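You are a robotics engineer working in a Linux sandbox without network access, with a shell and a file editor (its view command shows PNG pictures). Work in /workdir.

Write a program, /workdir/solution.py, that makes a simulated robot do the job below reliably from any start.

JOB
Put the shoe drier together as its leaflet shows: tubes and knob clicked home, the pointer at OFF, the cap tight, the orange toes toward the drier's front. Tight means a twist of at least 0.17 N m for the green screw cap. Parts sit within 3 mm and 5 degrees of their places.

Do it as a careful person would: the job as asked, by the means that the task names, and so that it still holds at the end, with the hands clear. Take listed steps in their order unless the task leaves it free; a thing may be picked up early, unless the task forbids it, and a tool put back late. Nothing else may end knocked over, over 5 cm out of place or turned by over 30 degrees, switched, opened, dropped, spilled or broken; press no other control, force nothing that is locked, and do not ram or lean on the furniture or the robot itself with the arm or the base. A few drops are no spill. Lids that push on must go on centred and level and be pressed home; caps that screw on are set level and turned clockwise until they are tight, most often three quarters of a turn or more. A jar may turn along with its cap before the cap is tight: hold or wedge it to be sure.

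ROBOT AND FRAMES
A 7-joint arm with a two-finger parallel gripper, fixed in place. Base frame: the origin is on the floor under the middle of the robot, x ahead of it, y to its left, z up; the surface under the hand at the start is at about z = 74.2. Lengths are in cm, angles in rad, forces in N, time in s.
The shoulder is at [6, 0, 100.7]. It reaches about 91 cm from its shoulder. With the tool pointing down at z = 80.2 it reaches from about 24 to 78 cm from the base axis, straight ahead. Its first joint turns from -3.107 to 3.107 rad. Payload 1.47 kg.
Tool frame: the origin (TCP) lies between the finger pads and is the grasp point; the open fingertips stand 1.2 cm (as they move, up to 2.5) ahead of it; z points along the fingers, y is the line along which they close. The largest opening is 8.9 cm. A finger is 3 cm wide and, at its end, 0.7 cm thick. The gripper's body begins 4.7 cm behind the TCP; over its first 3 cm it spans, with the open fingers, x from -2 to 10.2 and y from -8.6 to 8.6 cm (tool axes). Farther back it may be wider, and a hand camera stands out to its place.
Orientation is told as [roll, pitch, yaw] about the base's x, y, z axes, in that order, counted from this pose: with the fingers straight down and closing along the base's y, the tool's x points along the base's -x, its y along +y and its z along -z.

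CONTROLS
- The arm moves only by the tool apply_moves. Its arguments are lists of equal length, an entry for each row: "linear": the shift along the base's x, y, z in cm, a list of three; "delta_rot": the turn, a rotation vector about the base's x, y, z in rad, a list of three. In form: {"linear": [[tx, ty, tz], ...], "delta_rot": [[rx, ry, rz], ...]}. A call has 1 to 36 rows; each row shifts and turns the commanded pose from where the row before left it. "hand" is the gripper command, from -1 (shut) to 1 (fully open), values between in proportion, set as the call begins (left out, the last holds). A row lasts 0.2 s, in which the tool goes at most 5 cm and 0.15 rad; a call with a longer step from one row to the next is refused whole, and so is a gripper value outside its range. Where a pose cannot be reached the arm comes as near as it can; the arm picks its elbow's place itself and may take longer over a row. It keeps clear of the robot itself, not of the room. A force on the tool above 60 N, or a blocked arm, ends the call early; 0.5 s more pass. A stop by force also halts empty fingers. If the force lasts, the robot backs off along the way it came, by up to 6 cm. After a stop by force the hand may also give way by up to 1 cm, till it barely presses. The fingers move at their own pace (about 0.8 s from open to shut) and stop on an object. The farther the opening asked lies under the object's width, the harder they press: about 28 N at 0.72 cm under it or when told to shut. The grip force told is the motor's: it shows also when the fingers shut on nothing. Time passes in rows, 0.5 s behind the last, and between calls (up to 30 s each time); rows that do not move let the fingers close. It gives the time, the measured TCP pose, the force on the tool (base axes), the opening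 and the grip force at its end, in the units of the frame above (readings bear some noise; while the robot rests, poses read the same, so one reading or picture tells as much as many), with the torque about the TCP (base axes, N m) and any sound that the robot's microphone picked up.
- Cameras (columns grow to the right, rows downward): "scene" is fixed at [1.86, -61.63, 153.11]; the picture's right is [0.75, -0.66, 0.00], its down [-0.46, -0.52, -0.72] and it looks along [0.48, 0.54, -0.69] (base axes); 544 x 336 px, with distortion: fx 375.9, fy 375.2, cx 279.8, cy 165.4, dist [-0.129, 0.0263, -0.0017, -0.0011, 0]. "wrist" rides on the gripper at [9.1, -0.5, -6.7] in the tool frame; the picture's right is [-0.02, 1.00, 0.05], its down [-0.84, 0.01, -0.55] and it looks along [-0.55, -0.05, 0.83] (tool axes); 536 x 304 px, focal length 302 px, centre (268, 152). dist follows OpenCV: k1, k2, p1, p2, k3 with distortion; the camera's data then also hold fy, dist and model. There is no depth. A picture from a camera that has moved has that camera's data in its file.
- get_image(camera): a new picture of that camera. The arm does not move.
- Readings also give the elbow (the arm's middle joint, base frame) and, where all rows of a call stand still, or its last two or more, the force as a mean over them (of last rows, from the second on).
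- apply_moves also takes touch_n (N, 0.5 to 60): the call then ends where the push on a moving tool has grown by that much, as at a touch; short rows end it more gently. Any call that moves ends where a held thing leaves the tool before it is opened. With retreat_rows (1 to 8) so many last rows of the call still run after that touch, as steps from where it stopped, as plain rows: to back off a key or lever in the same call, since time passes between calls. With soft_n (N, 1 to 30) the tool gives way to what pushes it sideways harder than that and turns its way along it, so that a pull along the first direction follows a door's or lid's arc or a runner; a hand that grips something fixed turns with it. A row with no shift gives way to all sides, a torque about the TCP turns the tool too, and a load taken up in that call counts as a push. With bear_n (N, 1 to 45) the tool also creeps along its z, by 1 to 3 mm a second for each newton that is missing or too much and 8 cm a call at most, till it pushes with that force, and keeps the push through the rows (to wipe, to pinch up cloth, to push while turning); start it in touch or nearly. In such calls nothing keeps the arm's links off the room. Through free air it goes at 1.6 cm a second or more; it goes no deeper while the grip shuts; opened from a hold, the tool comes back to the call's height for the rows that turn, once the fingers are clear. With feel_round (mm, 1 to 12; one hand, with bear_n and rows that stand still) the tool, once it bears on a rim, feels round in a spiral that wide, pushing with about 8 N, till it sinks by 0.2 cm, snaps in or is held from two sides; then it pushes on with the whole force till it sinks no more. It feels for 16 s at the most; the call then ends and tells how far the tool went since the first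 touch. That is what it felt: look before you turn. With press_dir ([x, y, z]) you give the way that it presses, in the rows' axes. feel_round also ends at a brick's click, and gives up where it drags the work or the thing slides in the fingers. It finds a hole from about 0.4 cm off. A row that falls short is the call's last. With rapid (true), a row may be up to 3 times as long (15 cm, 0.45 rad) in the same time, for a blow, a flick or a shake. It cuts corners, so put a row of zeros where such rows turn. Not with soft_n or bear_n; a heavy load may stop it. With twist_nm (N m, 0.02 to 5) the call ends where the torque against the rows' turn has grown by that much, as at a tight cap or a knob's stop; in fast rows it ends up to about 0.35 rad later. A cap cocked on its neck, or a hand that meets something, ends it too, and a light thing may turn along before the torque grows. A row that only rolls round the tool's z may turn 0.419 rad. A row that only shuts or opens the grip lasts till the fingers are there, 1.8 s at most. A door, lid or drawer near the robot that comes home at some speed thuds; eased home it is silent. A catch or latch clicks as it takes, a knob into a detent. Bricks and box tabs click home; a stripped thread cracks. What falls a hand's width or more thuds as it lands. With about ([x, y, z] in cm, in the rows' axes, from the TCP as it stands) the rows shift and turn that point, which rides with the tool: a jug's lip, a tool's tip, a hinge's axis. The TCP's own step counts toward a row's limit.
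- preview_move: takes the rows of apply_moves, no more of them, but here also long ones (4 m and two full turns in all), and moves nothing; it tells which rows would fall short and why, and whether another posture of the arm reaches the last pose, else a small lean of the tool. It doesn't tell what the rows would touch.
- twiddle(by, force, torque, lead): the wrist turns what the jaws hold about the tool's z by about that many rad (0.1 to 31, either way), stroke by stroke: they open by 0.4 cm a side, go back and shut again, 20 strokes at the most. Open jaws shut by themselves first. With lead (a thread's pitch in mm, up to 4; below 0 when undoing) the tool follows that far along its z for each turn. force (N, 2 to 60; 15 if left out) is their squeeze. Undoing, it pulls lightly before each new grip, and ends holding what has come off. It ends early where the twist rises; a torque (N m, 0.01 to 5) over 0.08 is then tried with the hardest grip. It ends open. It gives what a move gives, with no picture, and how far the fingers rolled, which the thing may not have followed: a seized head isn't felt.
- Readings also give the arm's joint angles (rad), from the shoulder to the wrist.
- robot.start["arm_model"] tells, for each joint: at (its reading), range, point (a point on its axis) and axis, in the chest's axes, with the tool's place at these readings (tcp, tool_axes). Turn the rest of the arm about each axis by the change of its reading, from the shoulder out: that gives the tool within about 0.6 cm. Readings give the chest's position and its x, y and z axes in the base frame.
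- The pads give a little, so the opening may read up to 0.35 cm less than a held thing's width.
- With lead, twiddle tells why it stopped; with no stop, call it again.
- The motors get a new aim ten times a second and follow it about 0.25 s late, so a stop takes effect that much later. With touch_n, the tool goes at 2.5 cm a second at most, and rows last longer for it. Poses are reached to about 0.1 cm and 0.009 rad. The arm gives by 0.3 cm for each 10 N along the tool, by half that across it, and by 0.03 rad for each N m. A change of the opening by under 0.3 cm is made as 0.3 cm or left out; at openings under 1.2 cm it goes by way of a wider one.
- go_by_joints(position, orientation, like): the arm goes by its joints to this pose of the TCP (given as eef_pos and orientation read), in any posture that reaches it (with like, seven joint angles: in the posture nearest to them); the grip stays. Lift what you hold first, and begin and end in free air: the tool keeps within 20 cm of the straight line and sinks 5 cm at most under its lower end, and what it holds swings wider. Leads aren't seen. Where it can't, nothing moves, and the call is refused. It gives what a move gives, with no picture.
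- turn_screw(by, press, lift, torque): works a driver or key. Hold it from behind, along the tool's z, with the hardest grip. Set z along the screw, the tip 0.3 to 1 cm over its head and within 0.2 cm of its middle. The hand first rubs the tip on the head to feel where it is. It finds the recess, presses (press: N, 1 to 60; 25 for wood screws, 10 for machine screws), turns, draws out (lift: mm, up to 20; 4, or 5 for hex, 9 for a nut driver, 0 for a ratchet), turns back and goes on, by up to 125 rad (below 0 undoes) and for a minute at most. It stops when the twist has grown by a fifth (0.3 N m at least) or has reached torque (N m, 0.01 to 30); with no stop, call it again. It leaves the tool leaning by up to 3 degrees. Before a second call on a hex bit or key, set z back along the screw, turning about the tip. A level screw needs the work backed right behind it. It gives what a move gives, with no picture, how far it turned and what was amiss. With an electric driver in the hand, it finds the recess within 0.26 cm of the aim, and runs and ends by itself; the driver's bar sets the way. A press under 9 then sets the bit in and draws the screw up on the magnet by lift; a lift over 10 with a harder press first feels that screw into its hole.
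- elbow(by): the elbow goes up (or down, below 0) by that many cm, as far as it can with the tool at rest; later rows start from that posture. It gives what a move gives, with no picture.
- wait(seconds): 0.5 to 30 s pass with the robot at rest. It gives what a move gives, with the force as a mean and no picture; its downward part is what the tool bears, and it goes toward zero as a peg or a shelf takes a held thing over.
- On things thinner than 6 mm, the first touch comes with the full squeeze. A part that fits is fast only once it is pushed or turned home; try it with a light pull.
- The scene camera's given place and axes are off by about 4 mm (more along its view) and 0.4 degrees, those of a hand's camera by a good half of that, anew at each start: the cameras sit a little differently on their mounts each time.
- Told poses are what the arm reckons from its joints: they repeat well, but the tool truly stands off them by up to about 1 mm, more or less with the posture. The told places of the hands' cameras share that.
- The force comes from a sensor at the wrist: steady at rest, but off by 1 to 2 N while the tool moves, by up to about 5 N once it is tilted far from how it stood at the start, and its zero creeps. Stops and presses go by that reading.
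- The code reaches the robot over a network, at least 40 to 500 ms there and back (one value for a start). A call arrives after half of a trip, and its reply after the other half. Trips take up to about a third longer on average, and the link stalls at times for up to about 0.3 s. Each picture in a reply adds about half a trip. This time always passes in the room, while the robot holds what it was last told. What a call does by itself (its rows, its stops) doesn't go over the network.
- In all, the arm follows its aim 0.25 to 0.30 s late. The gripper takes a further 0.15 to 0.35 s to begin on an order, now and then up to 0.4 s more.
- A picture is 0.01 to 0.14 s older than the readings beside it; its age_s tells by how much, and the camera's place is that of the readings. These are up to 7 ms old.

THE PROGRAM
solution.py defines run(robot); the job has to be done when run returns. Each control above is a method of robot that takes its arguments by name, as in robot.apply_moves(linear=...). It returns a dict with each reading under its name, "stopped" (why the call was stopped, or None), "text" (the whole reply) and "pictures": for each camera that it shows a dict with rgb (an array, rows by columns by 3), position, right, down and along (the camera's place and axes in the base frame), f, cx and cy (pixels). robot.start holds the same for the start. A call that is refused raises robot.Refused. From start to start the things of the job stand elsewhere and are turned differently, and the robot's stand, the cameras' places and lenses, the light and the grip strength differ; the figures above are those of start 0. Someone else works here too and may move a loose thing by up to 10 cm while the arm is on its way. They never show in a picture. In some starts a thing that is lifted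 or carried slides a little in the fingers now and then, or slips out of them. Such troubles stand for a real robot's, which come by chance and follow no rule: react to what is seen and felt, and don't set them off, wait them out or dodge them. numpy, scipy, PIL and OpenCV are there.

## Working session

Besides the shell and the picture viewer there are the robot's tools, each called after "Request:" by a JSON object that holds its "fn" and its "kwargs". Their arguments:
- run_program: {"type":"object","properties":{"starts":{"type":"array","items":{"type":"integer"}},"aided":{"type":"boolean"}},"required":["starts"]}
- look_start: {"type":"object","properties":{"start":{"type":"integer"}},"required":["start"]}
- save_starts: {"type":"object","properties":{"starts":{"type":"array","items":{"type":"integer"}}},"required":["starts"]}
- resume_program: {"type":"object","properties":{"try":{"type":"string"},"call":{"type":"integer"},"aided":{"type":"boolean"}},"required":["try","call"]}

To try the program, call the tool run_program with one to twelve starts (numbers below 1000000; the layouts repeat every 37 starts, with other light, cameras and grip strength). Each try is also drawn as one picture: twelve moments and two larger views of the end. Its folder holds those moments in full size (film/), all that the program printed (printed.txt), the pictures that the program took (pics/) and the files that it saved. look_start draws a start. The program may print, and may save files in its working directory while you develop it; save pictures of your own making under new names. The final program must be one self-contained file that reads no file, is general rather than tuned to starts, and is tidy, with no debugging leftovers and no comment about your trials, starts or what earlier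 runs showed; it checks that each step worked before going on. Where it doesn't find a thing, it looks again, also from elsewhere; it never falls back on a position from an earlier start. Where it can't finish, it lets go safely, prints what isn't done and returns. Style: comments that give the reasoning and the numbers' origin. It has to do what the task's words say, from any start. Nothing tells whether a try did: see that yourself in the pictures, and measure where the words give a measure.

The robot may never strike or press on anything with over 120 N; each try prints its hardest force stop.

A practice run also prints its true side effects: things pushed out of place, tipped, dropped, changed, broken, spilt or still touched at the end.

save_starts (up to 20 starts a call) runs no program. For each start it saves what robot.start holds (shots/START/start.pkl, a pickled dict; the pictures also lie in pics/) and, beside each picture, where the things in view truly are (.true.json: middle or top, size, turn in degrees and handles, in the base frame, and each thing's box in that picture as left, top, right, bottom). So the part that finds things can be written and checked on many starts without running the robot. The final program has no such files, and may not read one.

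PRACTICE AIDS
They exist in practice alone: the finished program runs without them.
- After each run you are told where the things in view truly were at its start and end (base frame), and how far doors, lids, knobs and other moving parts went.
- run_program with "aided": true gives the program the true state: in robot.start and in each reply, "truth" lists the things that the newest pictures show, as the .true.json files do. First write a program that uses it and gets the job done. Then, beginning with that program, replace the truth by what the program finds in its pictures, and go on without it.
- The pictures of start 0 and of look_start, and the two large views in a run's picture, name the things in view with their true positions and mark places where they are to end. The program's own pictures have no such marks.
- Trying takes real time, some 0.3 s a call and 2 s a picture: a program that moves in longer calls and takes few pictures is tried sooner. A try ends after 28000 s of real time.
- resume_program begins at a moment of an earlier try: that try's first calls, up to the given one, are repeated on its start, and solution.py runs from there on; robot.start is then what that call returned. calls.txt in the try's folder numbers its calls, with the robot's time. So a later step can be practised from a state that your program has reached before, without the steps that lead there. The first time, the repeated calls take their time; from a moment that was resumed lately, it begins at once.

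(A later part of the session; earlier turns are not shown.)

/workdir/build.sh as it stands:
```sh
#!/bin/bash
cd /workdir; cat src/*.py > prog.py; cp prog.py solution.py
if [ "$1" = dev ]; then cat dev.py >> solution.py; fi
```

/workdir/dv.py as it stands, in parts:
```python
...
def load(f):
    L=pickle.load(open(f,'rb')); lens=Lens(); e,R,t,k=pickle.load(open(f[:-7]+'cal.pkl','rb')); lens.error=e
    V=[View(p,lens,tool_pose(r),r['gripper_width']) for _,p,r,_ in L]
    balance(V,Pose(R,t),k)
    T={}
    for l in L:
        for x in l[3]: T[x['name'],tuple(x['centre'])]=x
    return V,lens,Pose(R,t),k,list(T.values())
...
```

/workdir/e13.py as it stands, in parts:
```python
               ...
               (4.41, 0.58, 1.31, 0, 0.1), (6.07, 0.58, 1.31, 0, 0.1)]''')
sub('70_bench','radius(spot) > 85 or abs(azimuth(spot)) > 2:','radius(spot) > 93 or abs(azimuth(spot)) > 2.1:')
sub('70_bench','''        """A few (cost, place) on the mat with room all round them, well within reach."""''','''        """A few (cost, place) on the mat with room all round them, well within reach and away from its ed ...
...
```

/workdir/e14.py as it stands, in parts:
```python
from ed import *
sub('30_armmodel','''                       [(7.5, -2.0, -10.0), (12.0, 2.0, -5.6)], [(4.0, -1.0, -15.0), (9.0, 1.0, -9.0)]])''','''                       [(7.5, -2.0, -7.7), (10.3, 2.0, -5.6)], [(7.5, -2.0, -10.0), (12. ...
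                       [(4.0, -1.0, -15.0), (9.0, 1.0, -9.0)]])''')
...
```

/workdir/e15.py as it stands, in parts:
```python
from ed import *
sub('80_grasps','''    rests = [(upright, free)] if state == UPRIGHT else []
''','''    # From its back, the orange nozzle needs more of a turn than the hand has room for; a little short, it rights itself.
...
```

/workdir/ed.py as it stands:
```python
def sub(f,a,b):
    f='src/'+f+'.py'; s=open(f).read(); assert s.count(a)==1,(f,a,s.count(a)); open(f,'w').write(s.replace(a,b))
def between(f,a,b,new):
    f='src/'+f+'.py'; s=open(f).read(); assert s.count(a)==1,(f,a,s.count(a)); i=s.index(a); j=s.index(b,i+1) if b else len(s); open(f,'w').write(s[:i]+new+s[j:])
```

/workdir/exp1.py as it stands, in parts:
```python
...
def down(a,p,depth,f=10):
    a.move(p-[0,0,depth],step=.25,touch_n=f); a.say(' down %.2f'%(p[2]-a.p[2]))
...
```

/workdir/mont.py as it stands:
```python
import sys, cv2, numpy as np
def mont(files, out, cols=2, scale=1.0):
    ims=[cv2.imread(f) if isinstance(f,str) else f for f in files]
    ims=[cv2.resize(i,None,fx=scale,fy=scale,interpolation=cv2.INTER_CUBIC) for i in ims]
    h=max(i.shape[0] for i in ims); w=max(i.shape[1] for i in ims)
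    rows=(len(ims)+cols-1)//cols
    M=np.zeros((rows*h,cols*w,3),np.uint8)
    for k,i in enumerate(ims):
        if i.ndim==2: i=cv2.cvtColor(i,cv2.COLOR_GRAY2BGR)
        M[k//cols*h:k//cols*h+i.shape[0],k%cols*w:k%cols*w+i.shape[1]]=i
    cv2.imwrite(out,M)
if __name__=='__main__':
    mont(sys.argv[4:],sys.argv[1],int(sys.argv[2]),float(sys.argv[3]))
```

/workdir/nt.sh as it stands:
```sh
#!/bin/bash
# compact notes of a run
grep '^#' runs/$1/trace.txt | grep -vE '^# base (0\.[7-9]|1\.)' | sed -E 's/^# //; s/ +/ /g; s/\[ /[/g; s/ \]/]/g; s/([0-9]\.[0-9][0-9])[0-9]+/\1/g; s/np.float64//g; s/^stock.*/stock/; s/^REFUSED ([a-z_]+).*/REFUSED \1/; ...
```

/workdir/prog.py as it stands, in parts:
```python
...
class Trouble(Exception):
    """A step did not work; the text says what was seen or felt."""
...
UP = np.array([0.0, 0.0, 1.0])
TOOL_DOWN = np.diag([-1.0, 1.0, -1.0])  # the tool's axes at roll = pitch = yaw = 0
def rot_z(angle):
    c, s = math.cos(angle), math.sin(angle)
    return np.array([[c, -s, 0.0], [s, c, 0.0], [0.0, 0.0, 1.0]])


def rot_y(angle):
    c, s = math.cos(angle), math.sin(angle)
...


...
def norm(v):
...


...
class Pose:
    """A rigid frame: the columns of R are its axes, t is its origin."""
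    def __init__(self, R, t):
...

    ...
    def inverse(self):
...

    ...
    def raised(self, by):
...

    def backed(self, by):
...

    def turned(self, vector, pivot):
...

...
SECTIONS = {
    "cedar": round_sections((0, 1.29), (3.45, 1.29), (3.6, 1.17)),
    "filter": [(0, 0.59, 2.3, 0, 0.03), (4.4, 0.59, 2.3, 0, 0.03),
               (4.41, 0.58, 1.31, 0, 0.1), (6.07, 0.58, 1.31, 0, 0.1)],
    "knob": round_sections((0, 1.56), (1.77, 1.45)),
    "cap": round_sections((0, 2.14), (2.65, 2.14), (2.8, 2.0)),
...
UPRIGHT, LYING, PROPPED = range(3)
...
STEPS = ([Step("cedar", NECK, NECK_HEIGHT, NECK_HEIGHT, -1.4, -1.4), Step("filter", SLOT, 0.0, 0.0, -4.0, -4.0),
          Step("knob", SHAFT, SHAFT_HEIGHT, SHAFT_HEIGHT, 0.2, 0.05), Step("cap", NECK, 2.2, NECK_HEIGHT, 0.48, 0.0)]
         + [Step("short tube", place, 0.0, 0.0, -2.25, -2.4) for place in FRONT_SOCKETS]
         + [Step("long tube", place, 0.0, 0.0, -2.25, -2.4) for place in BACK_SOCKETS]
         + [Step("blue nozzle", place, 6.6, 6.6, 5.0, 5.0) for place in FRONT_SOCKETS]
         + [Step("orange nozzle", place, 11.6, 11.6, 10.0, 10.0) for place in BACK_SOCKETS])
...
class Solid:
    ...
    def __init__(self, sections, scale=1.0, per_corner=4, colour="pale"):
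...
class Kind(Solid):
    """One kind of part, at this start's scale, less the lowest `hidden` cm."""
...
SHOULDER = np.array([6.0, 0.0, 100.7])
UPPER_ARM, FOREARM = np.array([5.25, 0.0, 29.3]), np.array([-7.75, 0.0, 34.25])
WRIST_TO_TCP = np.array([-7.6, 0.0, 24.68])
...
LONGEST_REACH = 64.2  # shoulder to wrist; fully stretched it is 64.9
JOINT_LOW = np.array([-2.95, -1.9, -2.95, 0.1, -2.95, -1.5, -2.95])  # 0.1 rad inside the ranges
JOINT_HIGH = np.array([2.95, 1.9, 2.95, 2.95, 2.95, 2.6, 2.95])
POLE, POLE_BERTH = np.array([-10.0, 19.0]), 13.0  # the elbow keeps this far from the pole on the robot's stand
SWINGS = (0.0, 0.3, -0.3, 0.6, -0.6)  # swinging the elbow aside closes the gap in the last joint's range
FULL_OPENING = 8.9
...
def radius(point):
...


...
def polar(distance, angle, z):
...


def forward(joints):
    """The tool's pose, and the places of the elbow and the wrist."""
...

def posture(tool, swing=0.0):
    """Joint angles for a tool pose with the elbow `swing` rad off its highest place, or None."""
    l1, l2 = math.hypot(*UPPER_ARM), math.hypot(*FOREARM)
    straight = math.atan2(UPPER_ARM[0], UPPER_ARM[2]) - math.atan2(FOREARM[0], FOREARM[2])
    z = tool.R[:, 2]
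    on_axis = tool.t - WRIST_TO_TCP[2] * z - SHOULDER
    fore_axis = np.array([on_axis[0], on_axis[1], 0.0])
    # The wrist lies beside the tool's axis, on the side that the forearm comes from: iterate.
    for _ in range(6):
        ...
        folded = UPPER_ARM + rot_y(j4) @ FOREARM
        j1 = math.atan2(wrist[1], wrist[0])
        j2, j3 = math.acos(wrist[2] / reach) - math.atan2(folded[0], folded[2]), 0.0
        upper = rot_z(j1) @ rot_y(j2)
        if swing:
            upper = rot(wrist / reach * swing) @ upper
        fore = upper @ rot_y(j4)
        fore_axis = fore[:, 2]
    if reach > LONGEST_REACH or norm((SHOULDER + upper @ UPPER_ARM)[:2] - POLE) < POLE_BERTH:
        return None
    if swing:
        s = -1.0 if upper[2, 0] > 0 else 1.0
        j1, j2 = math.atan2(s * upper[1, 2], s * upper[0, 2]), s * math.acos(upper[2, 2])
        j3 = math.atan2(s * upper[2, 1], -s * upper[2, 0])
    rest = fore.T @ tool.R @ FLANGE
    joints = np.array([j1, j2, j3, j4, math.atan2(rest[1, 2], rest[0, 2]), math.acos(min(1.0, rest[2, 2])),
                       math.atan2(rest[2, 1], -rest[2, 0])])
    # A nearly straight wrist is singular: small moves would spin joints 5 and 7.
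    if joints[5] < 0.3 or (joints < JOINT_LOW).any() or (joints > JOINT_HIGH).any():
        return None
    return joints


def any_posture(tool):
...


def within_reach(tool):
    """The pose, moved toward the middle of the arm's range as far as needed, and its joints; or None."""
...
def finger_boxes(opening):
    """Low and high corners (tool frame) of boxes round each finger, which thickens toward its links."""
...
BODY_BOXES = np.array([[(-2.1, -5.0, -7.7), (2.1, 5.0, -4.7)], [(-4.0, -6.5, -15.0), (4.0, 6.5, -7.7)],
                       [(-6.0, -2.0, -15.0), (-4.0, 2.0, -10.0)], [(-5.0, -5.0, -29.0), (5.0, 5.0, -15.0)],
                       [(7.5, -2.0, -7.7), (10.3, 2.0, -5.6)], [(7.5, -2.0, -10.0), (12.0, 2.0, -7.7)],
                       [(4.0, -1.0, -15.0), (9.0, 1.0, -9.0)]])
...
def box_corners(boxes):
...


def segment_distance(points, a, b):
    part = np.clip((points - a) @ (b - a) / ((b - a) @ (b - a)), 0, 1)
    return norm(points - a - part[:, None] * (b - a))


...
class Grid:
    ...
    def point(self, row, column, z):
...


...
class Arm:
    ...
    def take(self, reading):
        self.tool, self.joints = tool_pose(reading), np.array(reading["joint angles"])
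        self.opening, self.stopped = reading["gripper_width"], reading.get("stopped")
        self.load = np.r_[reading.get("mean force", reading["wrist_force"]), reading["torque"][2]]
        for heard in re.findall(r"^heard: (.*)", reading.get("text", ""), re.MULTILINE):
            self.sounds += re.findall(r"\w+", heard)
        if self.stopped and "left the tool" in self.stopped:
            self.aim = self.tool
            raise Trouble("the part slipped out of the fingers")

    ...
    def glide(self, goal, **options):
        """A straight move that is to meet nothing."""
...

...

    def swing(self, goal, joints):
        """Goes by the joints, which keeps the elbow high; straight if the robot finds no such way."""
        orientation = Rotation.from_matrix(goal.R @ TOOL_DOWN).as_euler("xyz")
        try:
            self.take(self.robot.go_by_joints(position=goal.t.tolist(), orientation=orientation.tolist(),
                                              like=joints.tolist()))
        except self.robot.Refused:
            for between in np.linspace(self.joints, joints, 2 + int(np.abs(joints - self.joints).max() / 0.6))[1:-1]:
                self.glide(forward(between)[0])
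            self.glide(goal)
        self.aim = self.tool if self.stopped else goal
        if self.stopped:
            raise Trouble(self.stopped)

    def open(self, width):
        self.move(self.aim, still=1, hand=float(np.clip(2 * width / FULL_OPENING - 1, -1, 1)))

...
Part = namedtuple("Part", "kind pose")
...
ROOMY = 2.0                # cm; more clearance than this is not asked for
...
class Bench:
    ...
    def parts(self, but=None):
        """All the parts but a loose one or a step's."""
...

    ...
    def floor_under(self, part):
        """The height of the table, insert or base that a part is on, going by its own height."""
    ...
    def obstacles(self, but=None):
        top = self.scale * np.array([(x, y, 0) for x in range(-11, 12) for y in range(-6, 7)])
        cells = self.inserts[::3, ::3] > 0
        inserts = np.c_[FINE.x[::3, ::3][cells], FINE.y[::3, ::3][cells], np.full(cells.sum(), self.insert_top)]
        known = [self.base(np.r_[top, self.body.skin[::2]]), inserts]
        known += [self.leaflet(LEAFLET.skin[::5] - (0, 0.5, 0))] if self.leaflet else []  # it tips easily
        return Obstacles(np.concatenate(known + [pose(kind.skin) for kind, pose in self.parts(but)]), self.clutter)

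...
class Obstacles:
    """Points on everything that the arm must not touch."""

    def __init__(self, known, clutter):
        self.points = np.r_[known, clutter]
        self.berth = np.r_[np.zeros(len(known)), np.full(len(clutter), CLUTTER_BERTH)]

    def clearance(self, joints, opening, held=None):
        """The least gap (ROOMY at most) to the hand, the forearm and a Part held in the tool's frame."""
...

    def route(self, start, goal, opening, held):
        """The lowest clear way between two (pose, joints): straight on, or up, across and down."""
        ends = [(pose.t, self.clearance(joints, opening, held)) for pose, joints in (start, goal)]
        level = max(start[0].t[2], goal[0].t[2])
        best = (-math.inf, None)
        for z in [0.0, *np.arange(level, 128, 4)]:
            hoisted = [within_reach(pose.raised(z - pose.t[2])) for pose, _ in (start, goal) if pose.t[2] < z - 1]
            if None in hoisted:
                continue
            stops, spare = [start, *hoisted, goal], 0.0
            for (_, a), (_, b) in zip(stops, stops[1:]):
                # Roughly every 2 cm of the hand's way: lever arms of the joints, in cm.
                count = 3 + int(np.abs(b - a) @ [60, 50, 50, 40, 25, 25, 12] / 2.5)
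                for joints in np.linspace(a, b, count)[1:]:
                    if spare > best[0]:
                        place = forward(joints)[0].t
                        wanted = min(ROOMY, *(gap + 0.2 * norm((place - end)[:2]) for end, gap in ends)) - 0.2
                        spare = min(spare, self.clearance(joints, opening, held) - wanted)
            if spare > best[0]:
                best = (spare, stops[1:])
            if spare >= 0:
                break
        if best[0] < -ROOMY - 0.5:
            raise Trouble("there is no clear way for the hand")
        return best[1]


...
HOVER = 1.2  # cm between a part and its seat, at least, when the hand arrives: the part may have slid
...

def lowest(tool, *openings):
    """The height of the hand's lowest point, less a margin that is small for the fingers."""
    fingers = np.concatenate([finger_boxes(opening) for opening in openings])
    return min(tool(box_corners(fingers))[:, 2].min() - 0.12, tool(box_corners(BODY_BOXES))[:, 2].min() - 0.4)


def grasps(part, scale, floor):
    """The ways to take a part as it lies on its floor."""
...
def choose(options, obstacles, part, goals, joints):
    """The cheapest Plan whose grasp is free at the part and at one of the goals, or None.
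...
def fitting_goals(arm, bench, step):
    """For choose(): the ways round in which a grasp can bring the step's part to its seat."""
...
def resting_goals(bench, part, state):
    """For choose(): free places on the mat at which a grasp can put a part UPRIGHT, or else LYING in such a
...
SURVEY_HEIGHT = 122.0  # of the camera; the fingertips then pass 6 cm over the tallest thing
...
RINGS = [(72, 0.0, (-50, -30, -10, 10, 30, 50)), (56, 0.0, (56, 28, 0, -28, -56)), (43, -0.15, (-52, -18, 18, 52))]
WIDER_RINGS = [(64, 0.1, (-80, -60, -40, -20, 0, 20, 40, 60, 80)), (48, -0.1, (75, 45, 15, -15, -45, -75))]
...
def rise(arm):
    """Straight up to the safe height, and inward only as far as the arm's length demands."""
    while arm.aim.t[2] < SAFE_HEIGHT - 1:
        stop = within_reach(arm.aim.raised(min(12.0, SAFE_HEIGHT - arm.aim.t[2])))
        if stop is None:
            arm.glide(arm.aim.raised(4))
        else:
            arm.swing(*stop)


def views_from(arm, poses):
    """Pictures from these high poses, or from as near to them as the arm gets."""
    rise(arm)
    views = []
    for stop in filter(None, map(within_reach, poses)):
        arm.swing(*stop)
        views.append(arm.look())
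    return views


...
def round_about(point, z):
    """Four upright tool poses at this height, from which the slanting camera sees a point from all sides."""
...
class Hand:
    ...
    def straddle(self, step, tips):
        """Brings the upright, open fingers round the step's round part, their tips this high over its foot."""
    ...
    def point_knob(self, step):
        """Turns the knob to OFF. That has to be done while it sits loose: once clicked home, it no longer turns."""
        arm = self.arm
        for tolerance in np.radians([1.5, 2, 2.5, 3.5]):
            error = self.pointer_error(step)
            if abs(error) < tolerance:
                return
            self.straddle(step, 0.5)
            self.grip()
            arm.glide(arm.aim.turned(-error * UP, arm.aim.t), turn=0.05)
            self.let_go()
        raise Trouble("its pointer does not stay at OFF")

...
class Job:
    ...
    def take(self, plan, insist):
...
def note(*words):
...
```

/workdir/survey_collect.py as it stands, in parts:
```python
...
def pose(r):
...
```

```bash
cd /workdir && cat > /tmp/e.py <<'EOF'
from ed import *
sub('30_armmodel','''JOINT_LOW = np.array([-2.95, -1.9, -2.95, 0.1, -2.95, -1.5, -2.95])  # 0.1 rad inside the ranges
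JOINT_HIGH = np.array([2.95, 1.9, 2.95, 2.95, 2.95, 2.6, 2.95])
POLE, POLE_BERTH = np.array([-10.0, 19.0]), 13.0  # the elbow keeps this far from the pole on the robot's stand
''','''# 0.1 rad inside the joints' ranges. The wrist is kept from flipping over (joint 5) and from straightening out
# (joint 6): it is singular there, and small moves would spin it.
JOINT_LOW = np.array([-2.95, -1.9, -2.95, 0.1, -2.1, 0.3, -2.95])
JOINT_HIGH = np.array([2.95, 1.9, 2.95, 2.95, 2.1, 2.6, 2.95])
POLE = np.array([-10.0, 19.0])  # it stands on the robot's own stand
POLE_BERTH, COLUMN_BERTH = 15.5, 19.0  # between axes; nearer to the pole or its own column, the robot will not go
''')
sub('30_armmodel','''def posture(tool, swing=0.0):''','''def body_gap(tool, elbow, wrist):
    """How far the elbow, the wrist and the hand stay outside the berths round the robot's own body."""
    heel = tool.t - WRIST_TO_TCP[2] * tool.R[:, 2]
    to_pole = min(math.hypot(*(point[:2] - POLE)) for point in (elbow, wrist, heel, tool.t))
    return min(to_pole - POLE_BERTH, radius(heel) - COLUMN_BERTH, radius(tool.t) - COLUMN_BERTH)


def posture(tool, swing=0.0):''')
sub('30_armmodel','''norm((SHOULDER + upper @ UPPER_ARM)[:2] - POLE) < POLE_BERTH:''','''body_gap(tool, SHOULDER + upper @ UPPER_ARM, SHOULDER + wrist) < 0:''')
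sub('30_armmodel','''    # A nearly straight wrist is singular: small moves would spin joints 5 and 7.
    if joints[5] < 0.3 or (joints < JOINT_LOW).any() or (joints > JOINT_HIGH).any():
        return None
    return joints
''','''    return joints if (joints >= JOINT_LOW).all() and (joints <= JOINT_HIGH).all() else None
''')
LOW='''def lowest(tool, *openings):
    """The height of the hand's lowest point, less a margin that is small for the fingers."""
    fingers = np.concatenate([finger_boxes(opening) for opening in openings])
    return min(tool(box_corners(fingers))[:, 2].min() - 0.12, tool(box_corners(BODY_BOXES))[:, 2].min() - 0.4)


'''
sub('80_grasps',LOW,'')
sub('30_armmodel','def segment_distance(',LOW+'def segment_distance(')
sub('60_arm','''        if self.stopped and "left the tool" in self.stopped:''','''        if not self.stopped and "out of reach" in reading.get("text", ""):
            self.stopped = "the arm does not reach that far"
        if self.stopped and "left the tool" in self.stopped:''')
between('60_arm','    def swing(self','    def open(self','''    def swing(self, goal, joints, start=None):
        """Goes by the joints, which keeps the elbow high. A way that the robot refuses is gone in halves."""
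        start = self.joints if start is None else start
        orientation = Rotation.from_matrix(goal.R @ TOOL_DOWN).as_euler("xyz")
        try:
            self.take(self.robot.go_by_joints(position=goal.t.tolist(), orientation=orientation.tolist(),
                                              like=joints.tolist()))
        except self.robot.Refused:
            if np.abs(joints - start).max() < 0.35:  # so short an arc is within 1 cm of its chord
                return self.glide(goal)
            halfway = (start + joints) / 2
            self.swing(forward(halfway)[0], halfway, start)
            return self.swing(goal, joints, halfway)
        self.aim = self.tool if self.stopped else goal
        if self.stopped:
            raise Trouble(self.stopped)

''')
sub('70_bench','''        return Obstacles(np.concatenate(known + [pose(kind.skin) for kind, pose in self.parts(but)]), self.clutter)''',
'''        known += [pose(kind.skin) for kind, pose in self.parts(but)]
        return Obstacles(np.concatenate(known), self.clutter, self.table)''')
sub('70_bench','''    def __init__(self, known, clutter):
        self.points = np.r_[known, clutter]''','''    def __init__(self, known, clutter, table):
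        self.points, self.table = np.r_[known, clutter], table''')
between('70_bench','    def route(self',None,'''    def leeway(self, joints, opening, held):
        """The clearance, with that from the table and from the robot's own body."""
        tool, elbow, wrist = forward(joints)
        low = (tool @ held.pose)(held.kind.vertices)[:, 2].min() if held else math.inf
        return min(self.clearance(joints, opening, held), min(low, lowest(tool, opening)) - self.table,
                   body_gap(tool, elbow, wrist) + ROOMY)

    def route(self, start, goal, opening, held):
        """The lowest clear way between two (pose, joints): straight on, or up, across and down."""
        ends = [(pose.t, self.leeway(joints, opening, held)) for pose, joints in (start, goal)]
        level = max(start[0].t[2], goal[0].t[2])
        most, best = -math.inf, None
        for z in [0.0, *np.arange(level, 128, 4)]:
            hoisted = [within_reach(pose.raised(z - pose.t[2])) for pose, _ in (start, goal) if pose.t[2] < z - 1]
            if None in hoisted:
                continue
            stops, spare = [start, *hoisted, goal], 0.0
            for (_, a), (_, b) in zip(stops, stops[1:]):
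                # Roughly every 2 cm of the hand's way: lever arms of the joints, in cm.
                count = 3 + int(np.abs(b - a) @ [60, 50, 50, 40, 25, 25, 12] / 2.5)
                for joints in np.linspace(a, b, count)[1:]:
                    if spare > most:
                        # Close to either end, no more room is asked for than there is at that end.
                        place, gap = forward(joints)[0].t, self.leeway(joints, opening, held)
                        wanted = min(ROOMY, *(room + 0.2 * norm((place - end)[:2]) for end, room in ends)) - 0.2
                        spare = min(spare, gap - wanted) if gap > min(0.0, wanted) - 0.5 else -math.inf
            if spare > most:
                most, best = spare, stops[1:]
            if spare >= 0:
                break
        if most < 0: note("SPARE", most)
        if best is None:
            raise Trouble("there is no clear way for the hand")
        return best


''')
between('85_survey','        if stop is None:\n            arm.glide(arm.aim.raised(4))','def views_from','''        if stop and norm(forward((arm.joints + stop[1]) / 2)[0].t - (arm.aim.t + stop[0].t) / 2) < 2:
            arm.swing(*stop)
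        else:  # a change of posture would swing the hand aside
            arm.glide(arm.aim.raised(4))


''')
sub('88_hand','''            self.straddle(step, 0.5)
''','''            self.straddle(step, 0.5)
            if abs(arm.joints[6] + error) > JOINT_HIGH[6]:  # the last joint would come to its end: begin farther back
                arm.glide(arm.aim.turned(error * UP, arm.aim.t))
''')
EOF
python3 /tmp/e.py 2>&1 || PYTHONPATH=. python3 /tmp/e.py; ./build.sh dev; cat t19.py; ls v/b_*.pkl | wc -l; python3 - <<'EOF'
from prog import *
import pickle,glob
np.set_printoptions(precision=2,suppress=True,linewidth=200)
b,a,T=pickle.load(open(sorted(glob.glob('v/b_*.pkl'))[0],'rb'))
EOF
```

```text
from dv import *
from multiprocessing import Pool
def one(f):
    b,a,T=pickle.load(open(f,'rb')); out=[]; t0=time.process_time()
    def plan(part,goals): return choose(sorted(grasps(part,b.scale,b.floor_under(part)),key=lambda g:g.cost),b.obstacles(but=part),part,goals,a.joints)
    for s in STEPS:
        parts=[p for p in b.loose if p.kind.name==s.name]
        P=[p for p in (plan(p,fitting_goals(a,b,s)) for p in parts) if p]; tag=''
        if not P or min(p.cost for p in P)>4:
            if P: p=min(P,key=lambda p:p.cost); tag='(direct c%.1f l%d)'%(p.cost,np.degrees(p.grasp.lean))
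            Q=[p for p in (plan(p,resting_goals(b,p,UPRIGHT)) for p in parts) if p]
            if Q: P=Q; tag+='stage'
        if not P: out.append(s.name[:3]+' NONE'); part=parts[0]
        else:
            p=min(P,key=lambda p:p.cost); part=p.part
            if tag or abs(p.grasp.lean)>.3 or p.grasp.cost>1.9: out.append('%s %s c%.1f/%.1f l%d'%(s.name[:3],tag,p.cost,p.grasp.cost,np.degrees(p.grasp.lean)))
        b.loose=[x for x in b.loose if x is not part]; b.fitted[s]=s.home
    return f'{f[8:-4]} {time.process_time()-t0:.0f}s '+' | '.join(out)
F={f.split('start')[1]:f for f in sorted(glob.glob('v/b_*.pkl'))}
with Pool(2) as p: print('\n'.join(p.map(one,F.values(),1)))
23
```

```bash
cd /workdir && cat > t43.py <<'EOF'
from dv import *
import prog
from multiprocessing import Pool
def one(f):
    b,a,T=pickle.load(open(f,'rb')); out=[]; t0=time.process_time()
    prog.note=lambda *w: out.append('%s %.1f'%w) if w[0]=='SPARE' and w[1]<-.5 else None
    b.kinds={n:Kind(n,b.scale) for n in SECTIONS}; b.loose=[Part(b.kinds[k.name],p) for k,p in b.loose]
    def plan(part,goals): return choose(sorted(grasps(part,b.scale,b.floor_under(part)),key=lambda g:g.cost),b.obstacles(but=part),part,goals,a.joints)
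    at=within_reach(round_about(b.base.t,109)[-1])
    for s in STEPS:
        parts=[p for p in b.loose if p.kind.name==s.name]
        P=[p for p in (plan(p,fitting_goals(a,b,s)) for p in parts) if p]; tag=''
        if not P:
            P=[p for p in (plan(p,resting_goals(b,p,UPRIGHT)) for p in parts) if p]; tag='stage'
        if not P: out.append(s.name[:3]+' NONE'); part=parts[0]; b.loose.remove(part)
        else:
            p=min(P,key=lambda p:p.cost); part=p.part; g=p.grasp
            if tag or p.cost>4: out.append('%s %s c%.1f/%.1f l%d'%(s.name[:3],tag,p.cost,p.grasp.cost,np.degrees(p.grasp.lean)))
            try:
                t=part.pose@g.hold; b.obstacles().route(at,(t.backed(g.back+1),p.pick_joints),4,None)
                b.loose.remove(part); t=t.raised(g.lift); u=p.goal.raised((s.rim-s.stop)*b.scale+HOVER)@g.hold
                b.obstacles().route((t,any_posture(t)),(u,any_posture(u)),g.width,Part(part.kind,g.hold.inverse()))
                u=(p.goal@g.hold).backed(g.back); at=(u,any_posture(u))
            except Trouble as e: out.append(s.name+str(e))
        b.fitted[s]=s.home
    return f'{f[8:-4]} {time.process_time()-t0:.0f}s '+' | '.join(out)
F={f.split('start')[1]:f for f in sorted(glob.glob('v/b_*.pkl'))}
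with Pool(2) as p: print('\n'.join(p.map(one,F.values(),1)))
b,arm,T=pickle.load(open(list(F.values())[0],'rb'))
pitch = math.atan2(-arm.mount.R[0, 2], arm.mount.R[2, 2])
for distance,outward,_ in RINGS+WIDER_RINGS:
    o=[]
    for angle in np.linspace(-1.8,1.8,19):
        axes = rot_z(angle + math.pi) @ rot_y(pitch + outward) @ TOOL_DOWN
        p=Pose(axes, polar(distance, angle, SURVEY_HEIGHT) - axes @ arm.mount.t); w=within_reach(p)
        o.append('-' if w is None else '%d/%.1f'%(norm(w[0].t-p.t)+.1,w[1][2]))
    print(distance,round(radius(p.t)),' '.join(o))
EOF
timeout 550 python3 t43.py
```

```text
start13 5s 
start19 6s 
start2 5s 
start21 5s 
start34 5s 
start0 5s SPARE -0.6 | SPARE -0.6
start1 5s 
start10 5s cap  c4.4/2.8 l0
start3 5s 
start4 6s SPARE -0.7
start5 5s 
start6 6s ced stage c2.8/1.0 l14
start7 5s 
start8 5s 
start9 5s 
start11 6s 
start12 6s ced stage c2.5/1.0 l14
start14 5s SPARE -0.6
start15 5s 
start16 10s ced stage c3.4/1.6 l22 | kno stage c5.7/3.1 l-22 | ora  c6.1/3.6 l29 | SPARE -0.9
72 67 0/0.0 0/0.0 0/0.0 0/0.0 0/0.0 0/0.0 0/0.0 0/0.0 0/0.0 0/0.0 0/0.0 0/0.0 0/0.0 0/0.0 0/0.0 0/0.0 0/0.0 0/0.0 0/0.7
56 51 0/0.0 0/0.0 0/0.0 0/0.0 0/0.0 0/0.0 0/0.0 0/0.0 0/0.0 0/0.0 0/0.0 0/0.0 0/0.0 0/0.0 0/0.0 0/0.0 0/0.0 0/0.0 0/-0.7
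43 37 0/0.0 0/0.0 0/0.3 0/0.3 0/-0.5 0/-0.5 0/-0.3 0/-0.3 0/0.0 0/0.0 0/0.0 0/0.0 0/0.0 0/0.0 0/0.0 0/0.0 0/0.0 0/-0.3 8/-0.8
64 60 0/0.0 0/0.0 0/0.0 0/0.0 0/0.0 0/0.0 0/0.0 0/0.0 0/0.0 0/0.0 0/0.0 0/0.0 0/0.0 0/0.0 0/0.0 0/0.0 0/0.0 0/0.0 0/0.0
48 42 0/0.0 0/0.0 0/0.0 0/0.0 0/0.0 0/0.0 0/0.0 0/0.0 0/0.0 0/0.0 0/0.0 0/0.0 0/0.0 0/0.0 0/0.0 0/0.0 0/0.0 0/0.0 -
```

```bash
cd /workdir; timeout 570 python3 t20.py 'range(72)' | sed -E 's/ [0-9]+s//g'
```

```text
0:13 ced@6 S5 | 1:10 fil@6 lS9 | 2:9 kno@2 lS7 | 3:19 cap@2 lS5 | 4:3 sho@6 S3 | 5:11 sho@6 S7 | 6:2 lon@2 S6 | 7:4 lon@2 S5 | 8:12 blu@0 dS2 | 9:21 blu@2 S8 | 10:5 ora@0 lS6 | 11:14 ora@0 dS11 | 12:0 ced@2 S3 | 13:7 fil@0 lS10 | 14:16 kno@6 lS8 | 15:1 cap@2 lS10 | 16:8 sho@6 S4 | 17:13 sho@6 S7 | 18:10 lon@2 lS2 | 19:9 lon@2 S4 | 20:19 blu@0 dS4 | 21:3 blu@2 lS7 | 22:11 ora@0 S7 | 23:2 ora@0 dS7 | 24:5 ced[1.0, -0.0, -0.0]@0 NONE | 25:14 fil@6 S10 | 26:34 kno@6 S9 | 27:6 cap@2 S4 | 28:15 sho@6 S11 | 29:0 sho@2 S4 | 30:7 lon@0 S2 | 31:16 lon@6 S5 | 32:1 blu@0 lS2 | 33:8 blu@0 dlS2 | 34:13 ora@2 S6 | 35:10 ora@0 S7 | 36:11 ced@0 S9 | 37:2 fil@2 S3 | 38:4 kno@6 S5 | 39:12 cap@6 S2 | 40:21 sho@6 S7 | 41:5 sho@6 S7 | 42:14 lon@6 S6 | 43:34 lon@2 S4 | 44:6 blu@0 S2 | 45:15 blu@0 lS8 | 46:0 ora@0 S6 | 47:7 ora@0 S7 | 48:13 ced@6 lS9 | 49:10 fil@6 lS1 | 50:9 kno@2 lS6 | 51:19 cap@6 S11 | 52:3 sho@6 dS6 | 53:11 sho@2 S6 | 54:2 lon@0 dS8 | 55:4 lon@2 S6 | 56:12 blu@0 dS3 | 57:21 blu@0 dlS8 | 58:5 ora@0 S8 | 59:14 ora@0 S11 | 60:0 ced@2 lS1 | 61:7 fil@0 dS3 | 62:16 kno@2 lS7 | 63:1 cap@2 lS8 | 64:8 sho@6 S7 | 65:13 sho@2 S6 | 66:10 lon@0 dlS4 | 67:9 lon@2 S4 | 68:19 blu@0 S6 | 69:3 blu@2 lS7 | 70:11 ora@0 lS8 | 71:2 ora@0 lS9
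```

```bash
cd /workdir && ./build.sh dev && cat dev_up.py >> solution.py && python3 -c "import solution" && grep -c body_gap solution.py
```

```text
3
```

Request:
{"fn": "run_program", "kwargs": {"starts": [19,20,33,29], "aided": true}}

```text
start 19: the program ran to its end; ended at 532 s after 283 calls; force stops 0; side effects: none; picture: runs/017_start19/film.png
truly, at the start (base frame, cm): shoe drier base middle [33.2, 45.4, 76.5], turned -139.0 degrees; orange shoe nozzle middle [20.7, 75.1, 77.1], turned 48.0 degrees; blue glove nozzle middle [18.7, 50.4, 76.9], turned 97.0 degrees; orange shoe nozzle middle [22.4, 32.9, 77.1], turned -19.0 degrees; blue glove nozzle middle [52.4, 47.0, 76.9], turned -108.0 degrees; air filter middle [45.3, 19.7, 76.7], turned 139.0 degrees; cedar scent block middle [1.9, 44.2, 74.8], turned -46.0 degrees; long air tube middle [14.1, 69.1, 80.4], turned -26.0 degrees; short air tube middle [5.8, 73.1, 78.1], turned -26.0 degrees; long air tube middle [55.8, 32.3, 80.4], turned 140.0 degrees; short air tube middle [62.9, 26.3, 78.1], turned 140.0 degrees; green screw cap middle [5.3, 53.5, 76.3], turned -48.0 degrees; black timer knob middle [52.3, 11.8, 75.8], turned 18.0 degrees; packing insert middle [53.9, 22.8, 74.1], turned -40.0 degrees; air freshener can middle [66.5, 45.8, 83.9], turned 52.0 degrees
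truly, at the end (base frame, cm): shoe drier base middle [33.2, 45.4, 76.5], turned -139.0 degrees; orange shoe nozzle middle [31.2, 64.5, 74.9], turned 117.0 degrees; blue glove nozzle middle [18.7, 50.4, 76.9], turned 97.0 degrees; orange shoe nozzle middle [22.4, 32.9, 77.1], turned -19.0 degrees; blue glove nozzle middle [37.5, 30.4, 76.9], turned -1.0 degrees; air filter middle [45.3, 19.7, 76.7], turned 139.0 degrees; cedar scent block middle [1.9, 44.2, 74.8], turned -46.0 degrees; long air tube middle [14.1, 69.1, 80.4], turned -25.0 degrees; short air tube middle [11.7, 42.9, 77.3], turned 127.0 degrees; long air tube middle [55.8, 32.3, 80.4], turned 140.0 degrees; short air tube middle [62.9, 26.3, 78.1], turned 140.0 degrees; green screw cap middle [5.3, 53.5, 76.3], turned -47.0 degrees; black timer knob middle [52.3, 11.8, 75.8], turned 18.0 degrees; packing insert middle [6.3, 63.4, 74.1], turned -26.0 degrees
truly, parts that move: card box left lid wing turns from 90 (shut) to 0 (open) degrees: 0 at the start, 0 to 0 on the way, 0 at the end; card box left back ear turns from 90 (shut) to 0 (open) degrees: 0 at the start, 0 to 0 on the way, 0 at the end; card box lid flap turns from 90 (shut) to 0 (open) degrees: 0 at the start, 0 to 0 on the way, 0 at the end
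practice over
Not done: cedar, filter, knob, cap, short tube, short tube, long tube, long tube, blue nozzle, blue nozzle, orange nozzle, orange nozzle

start 20: the program ran to its end; ended at 466 s after 276 calls; force stops 0; side effects: none; picture: runs/017_start20/film.png
truly, at the start (base frame, cm): shoe drier base middle [41.9, 34.9, 76.7], turned -44.0 degrees; orange shoe nozzle middle [18.0, 74.0, 77.3], turned -105.0 degrees; blue glove nozzle middle [50.6, 44.7, 77.1], turned 140.0 degrees; orange shoe nozzle middle [25.5, 36.2, 77.3], turned 175.0 degrees; blue glove nozzle middle [42.6, -1.6, 77.1], turned 27.0 degrees; air filter middle [9.8, 51.0, 77.0], turned 123.0 degrees; cedar scent block middle [35.7, 59.7, 75.0], turned 125.0 degrees; long air tube middle [62.8, 14.1, 80.7], turned 124.0 degrees; short air tube middle [23.9, 60.1, 78.3], turned -58.0 degrees; long air tube middle [57.5, 21.9, 80.7], turned -55.0 degrees; short air tube middle [29.0, 52.1, 78.3], turned 123.0 degrees; green screw cap middle [46.8, 6.7, 76.5], turned -141.0 degrees; black timer knob middle [13.9, 44.7, 76.1], turned -124.0 degrees; packing insert middle [53.0, 13.1, 74.3], turned -56.0 degrees
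truly, at the end (base frame, cm): shoe drier base middle [41.9, 34.9, 76.7], turned -44.0 degrees; orange shoe nozzle middle [18.0, 74.0, 77.3], turned -105.0 degrees; blue glove nozzle middle [22.5, 30.5, 77.1], turned 106.0 degrees; orange shoe nozzle middle [31.7, 22.7, 77.3], turned 42.0 degrees; blue glove nozzle middle [42.6, -1.6, 77.1], turned 27.0 degrees; air filter middle [9.8, 51.0, 77.0], turned 123.0 degrees; cedar scent block middle [35.7, 59.7, 75.0], turned 125.0 degrees; long air tube middle [62.8, 14.1, 80.7], turned 124.0 degrees; short air tube middle [23.9, 60.1, 78.3], turned -58.0 degrees; long air tube middle [56.2, 21.2, 80.8], turned -57.0 degrees; short air tube middle [-2.8, 57.5, 77.6], turned -171.0 degrees; green screw cap middle [46.8, 6.7, 76.5], turned -141.0 degrees; black timer knob middle [13.9, 44.7, 76.1], turned -124.0 degrees; laundry detergent middle [-6.5, 75.4, 87.6], turned 54.0 degrees; packing insert middle [19.1, 51.4, 74.3], turned -57.0 degrees
truly, parts that move: card box left lid wing turns from 90 (shut) to 0 (open) degrees: 0 at the start, 0 to 0 on the way, 0 at the end; card box left back ear turns from 90 (shut) to 0 (open) degrees: 0 at the start, 0 to 0 on the way, 0 at the end; card box lid turns from 90 (shut) to 0 (open) degrees: 0 at the start, 0 to 0 on the way, 0 at the end; card box lid flap turns from 90 (shut) to 0 (open) degrees: 0 at the start, 0 to 0 on the way, 0 at the end
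practice over
Not done: cedar, filter, knob, cap, short tube, short tube, long tube, long tube, blue nozzle, blue nozzle, orange nozzle, orange nozzle

start 33: the program ran to its end; ended at 631 s after 261 calls; force stops 0; side effects: none; picture: runs/017_start33/film.png
truly, at the start (base frame, cm): shoe drier base middle [52.4, -10.4, 76.4], turned -43.0 degrees; orange shoe nozzle middle [73.2, 22.4, 77.1], turned -175.0 degrees; blue glove nozzle middle [32.3, -2.3, 76.8], turned -114.0 degrees; orange shoe nozzle middle [60.4, -28.0, 77.1], turned -117.0 degrees; blue glove nozzle middle [67.0, -39.2, 76.8], turned -16.0 degrees; air filter middle [32.5, -31.4, 76.7], turned 95.0 degrees; cedar scent block middle [67.3, 21.5, 74.8], turned -19.0 degrees; long air tube middle [49.7, -39.3, 80.4], turned 95.0 degrees; short air tube middle [48.9, -30.0, 78.0], turned -85.0 degrees; long air tube middle [57.9, 18.1, 80.4], turned -82.0 degrees; short air tube middle [56.4, 27.3, 78.0], turned 98.0 degrees; green screw cap middle [41.6, 16.7, 76.3], turned -62.0 degrees; black timer knob middle [35.7, -40.0, 75.8], turned 117.0 degrees; packing insert middle [40.8, -35.4, 74.1], turned -85.0 degrees; laundry detergent middle [28.2, -65.1, 87.5], turned 100.0 degrees
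truly, at the end (base frame, cm): shoe drier base middle [52.4, -10.4, 76.4], turned -43.0 degrees; blue glove nozzle middle [32.3, -2.3, 76.8], turned -114.0 degrees; orange shoe nozzle middle [60.4, -28.0, 77.1], turned -117.0 degrees; blue glove nozzle middle [67.0, -39.2, 76.8], turned -16.0 degrees; air filter middle [33.6, -12.1, 73.7], turned 16.0 degrees; cedar scent block middle [67.3, 21.5, 74.8], turned -19.0 degrees; long air tube middle [49.7, -39.3, 80.4], turned 95.0 degrees; short air tube middle [48.9, -30.0, 78.0], turned -85.0 degrees; long air tube middle [57.8, 18.5, 80.4], turned -83.0 degrees; short air tube middle [56.6, 27.7, 78.0], turned 97.0 degrees; green screw cap middle [41.5, 17.3, 76.3], turned -63.0 degrees; black timer knob middle [35.7, -40.0, 75.8], turned 117.0 degrees; packing insert middle [40.8, -35.4, 74.1], turned -85.0 degrees
truly, parts that move: card box left lid wing turns from 90 (shut) to 0 (open) degrees: 0 at the start, 0 to 0 on the way, 0 at the end; card box left back ear turns from 90 (shut) to 0 (open) degrees: 0 at the start, 0 to 0 on the way, 0 at the end; card box lid flap turns from 90 (shut) to 0 (open) degrees: 0 at the start, 0 to 0 on the way, 0 at the end
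practice over
Not done: cedar, filter, knob, cap, short tube, short tube, long tube, long tube, blue nozzle, blue nozzle, orange nozzle, orange nozzle

start 29: the program ran to its end; ended at 443 s after 244 calls; force stops 0; side effects: none; picture: runs/017_start29/film.png
truly, at the start (base frame, cm): shoe drier base middle [37.0, 44.5, 78.0], turned 176.0 degrees; orange shoe nozzle middle [5.9, 58.1, 79.6], turned -34.0 degrees; blue glove nozzle middle [26.2, 31.6, 78.5], turned -101.0 degrees; orange shoe nozzle middle [36.9, 9.0, 78.7], turned 178.0 degrees; blue glove nozzle middle [30.7, 27.2, 78.5], turned 23.0 degrees; air filter middle [41.4, 20.7, 78.3], turned 124.0 degrees; cedar scent block middle [7.1, 77.6, 76.2], turned -51.0 degrees; long air tube middle [62.3, 22.3, 82.4], turned -56.0 degrees; short air tube middle [20.2, 60.9, 79.8], turned 146.0 degrees; long air tube middle [56.5, 30.9, 82.4], turned 126.0 degrees; short air tube middle [11.6, 66.6, 79.8], turned -34.0 degrees; green screw cap middle [10.7, 43.5, 77.9], turned 55.0 degrees; black timer knob middle [46.1, 11.5, 77.3], turned 168.0 degrees; packing insert middle [51.5, 21.3, 75.4], turned -56.0 degrees
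truly, at the end (base frame, cm): shoe drier base middle [37.0, 44.5, 78.0], turned 176.0 degrees; orange shoe nozzle middle [-16.6, 59.5, 76.6], turned -173.0 degrees; blue glove nozzle middle [26.2, 31.6, 78.5], turned -101.0 degrees; orange shoe nozzle middle [36.8, 8.8, 78.7], turned 174.0 degrees; blue glove nozzle middle [30.7, 27.2, 78.5], turned 23.0 degrees; air filter middle [41.4, 20.7, 78.3], turned 124.0 degrees; cedar scent block middle [7.1, 77.6, 76.2], turned -51.0 degrees; long air tube middle [62.3, 22.3, 82.4], turned -56.0 degrees; short air tube middle [20.2, 60.9, 79.8], turned 146.0 degrees; long air tube middle [56.5, 30.9, 82.4], turned 126.0 degrees; short air tube middle [16.5, 33.6, 79.0], turned 118.0 degrees; green screw cap middle [10.7, 43.5, 77.9], turned 54.0 degrees; black timer knob middle [46.1, 11.5, 77.3], turned 168.0 degrees; packing insert middle [10.7, 55.9, 75.4], turned -34.0 degrees
truly, parts that move: card box left lid wing turns from 90 (shut) to 0 (open) degrees: 0 at the start, 0 to 0 on the way, 0 at the end; card box left back ear turns from 90 (shut) to 0 (open) degrees: 0 at the start, 0 to 0 on the way, 0 at the end; card box lid flap turns from 90 (shut) to 0 (open) degrees: 0 at the start, 0 to 0 on the way, 0 at the end; card box lid turns from 90 (shut) to 0 (open) degrees: 0 at the start, 0 to 0 on the way, 0 at the end
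practice over
Not done: cedar, filter, knob, cap, short tube, short tube, long tube, long tube, blue nozzle, blue nozzle, orange nozzle, orange nozzle
```

```bash
cd /workdir && for s in 19 20 33 29; do echo "== $s"; ./nt.sh 017_start$s | sed -E 's/array//g; s/inspect (\[[^]]*\] [0-9]) \(\([^)]*\), (\([^)]*\))\)[^|]*/insp \1 \2/g; s/refit [a-z ]+//g' | cut -c1-420; done
```

```text
== 19
scores [.83 .83 .78 .76 .93 .86 .92 .87 .80 .89 .92 .78]|stock|SETUP orange nozzle [. .99 .07] [28.78 60.64 74.65]
PLAN orange nozzle False 7.96 5.68 60.00|.93 [-.06 .05 .]|.87 [-.04 .03 -.]|grip .14|insp [(.78)] 4 ([-.68, -.38, -.61])|DRAG [2.81 1.02 .] [. . -1.]|insp [(.79)] 4 ([-.68, -.38, -.61])|DRAG [2.29 1.92 .] [. . -1.]|insp [(.79)] 4 ([-.68, -.38, -.62])|DRAG [2.29 1.92 .] [. . -1.]|insp [(.79)] 4 ([-.68, -.38, -.62])|DRAG [-.52 2.95 .] [. . -1.]|insp [(.78)] 4 ([-.69, -.36, -.62])|DRAG [-1.5 2.59 .] [. . -1.]|insp [(.79
PLAN blue nozzle False 9.55 5.07 -22.50|.87 [-.08 .08 .]|grip -.02|insp [(.91)] 4 ([.01, -.98, -.15])
PLAN blue nozzle False 9.19 7.29 -45.00|.87 [.03 .05 .]|.88 [.02 .08 .]|grip -.02|REFUSED go_by_joints|insp [(.93)] 4 ([., -., 1.])|SETUP STANDS|SETUP short tube [1. -. -.00] [9.12 40.34 74.46]
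PLAN short tube False 6.10 3.07 22.50|.91 [-.11 .17 -.]|grip .01|insp [(.75)] 4 ([.79, .60, -.00])
PLAN short tube False 6.12 2.12 60.00|.69 [-.32 -.23 .]|grip .04|insp [(.78)] 4 ([., ., 1.])|SETUP STANDS|cpu 89.46|
== 20
scores [.83 .78 .84 .78 .93 .92 .88 .85 .74 .90 .80 .76]|stock|SETUP orange nozzle [. .99 .07] [32.71 21.86 74.89]
PLAN orange nozzle False 8.64 3.07 -22.50|.86 [-.06 .13 .]|grip .06|insp [(.87)] 4 ([-.56, .54, -.61])
PLAN orange nozzle False 17.24 7.94 -60.00|.87 [.09 -.09 -.]|.87 [.10 -.16 .]|grip .10|insp [(.85)] 4 ([.19, -.92, .31])
PLAN orange nozzle False 1.25 .03 70.00|.87 [.04 -.08 .]|grip .06|insp [(.90)] 4 ([., -., 1.])|SETUP STANDS|SETUP blue nozzle [-. -.98 .15] [43.93 52.08 74.71]
PLAN blue nozzle False 9.43 5.07 -22.50|.87 [-.01 -.07 -.]|grip .00|insp [(.85)] 4 ([.76, -.62, -.16])|DRAG [-2.29 1.92 .]|insp [(.84)] 4 ([.77, -.61, -.16])
PLAN blue nozzle False 8.77 5.87 -35.00|.88 [-.04 .06 .]|.83 [-.02 .02 .]|grip -.03|insp [(.90)] 4 ([., -., 1.])|SETUP STANDS|SETUP short tube [1. -. -.00] [42.99 53.94 74.96]
PLAN short tube False 8.24 3.59 -30.00|.86 [.04 -.05 .]|.84 [.07 -.06 -.]|grip .03|insp [(.75)] 4 ([-.96, -.16, .21])|DRAG [2.81 1.02 .]|insp [(.73)] 4 ([-.96, -.17 , .21])
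PLAN short tube False 4.13 .30 60.00|.82 [.07 .15 .]|grip .03|insp [(.81)] 4 ([., -., 1.])|SETUP STANDS|cpu 66.57|
== 33
scores [.88 .84 .84 .84 .93 .92 .92 .90 .84 .92 .93 .83]|stock|SETUP orange nozzle [. .99 .07] [43.21 48.52 74.38]
PLAN orange nozzle False 1.08 .00 .00|.76 [.04 .10 -.]|grip .02|insp [(.85)] 4 ([.06, -.78, -.62])|DRAG [3. . .]|insp [(.82)] 4 ([.04, -.78, -.62])
PLAN orange nozzle False 17.92 9.45 -65.00|.79 [.01 .07 .]|.83 [.01 .07 .]|SETUPFAIL the fingers met something on their way to it|scores [.85 .85 .86 .82 .93 .90 .93 .88 .83 .89 .92 .84]|stock|SETUP orange nozzle [.99 -. -.07] None|SETUP filter [1. -. -.00] [39.88 -16.82 73.67]
PLAN filter False 5.52 4.61 -37.50|.67 [.07 .26 -.]|grip -.07|insp [(.69)] 4 ([-.95, -.28, -.04])|DRAG [-2.29 1.92 .]|insp [(.69)] 4 ([-.95, -.27, -.08])|DRAG [-1.5 2.59 .] [. . -1.]|insp [(.67)] 4 ([-.95, -.29, -.03])|DRAG [-3. . .] [. . -1.]|insp [(.70)] 4 ([-.95, -.27, -.09])|DRAG [3. . .] [. . -1.]|insp [(.70)] 4 ([-.96, -.27, -.02])|DRAG [-2.81 1.02 .] [. . -1.]|insp [(.65)] 4 ([-.95, -.27, -.04])|DRAG [3. . .] 
== 29
scores [.90 .85 .89 .89 .92 .89 .93 .91 .87 .94 .90 .86]|stock|SETUP orange nozzle [. .99 .07] [-14.07 61.02 76.05]
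PLAN orange nozzle False 6.30 4.11 -37.50|.88 [-.09 -.10 .]|grip .09|insp [(.87)] 4 ([.68, -.39 , -.61])|DRAG [-2.81 1.02 .]|insp [(.89)] 4 ([.68, -.38, -.61])
PLAN orange nozzle False 22.06 11.76 -70.00|.95 [.02 -.00 -.]|.91 [.00 -.03 -.]|grip -.00|REFUSED go_by_joints|SETUPFAIL the part slipped out of the fingers|scores [.90 .88 .90 .89 .90 .89 .91 .87 .85 .92 .91 .85]|stock|SETUP orange nozzle [.99 -. -.07] [20.11 31.52 76.28]
PLAN orange nozzle False 10.73 6.64 45.00|.94 [-.07 .08 .]|.89 [-.07 .09 .]|grip -1.03|SETUPFAIL the fingers did not close on it as planned|scores [.90 .88 .90 .89 .93 .89 .91 .88 .89 .93 .90 .85]|stock|SETUP short tube [1. -. -.00] [20.64 32.19 76.03]
PLAN short tube False 4.85 2.61 37.50|.93 [-.05 .00 .]|.93 [-.07 .02 .]|grip -.00|insp [(.78)] 4 ([-.95, .29, -.00])
PLAN short tube False 3.59 2.12 55.00|.67 [.21 -.01 .]|grip -.00|insp [(.79)] 4 ([., -., 1.])|SETUP STANDS|cpu 129.77|
```

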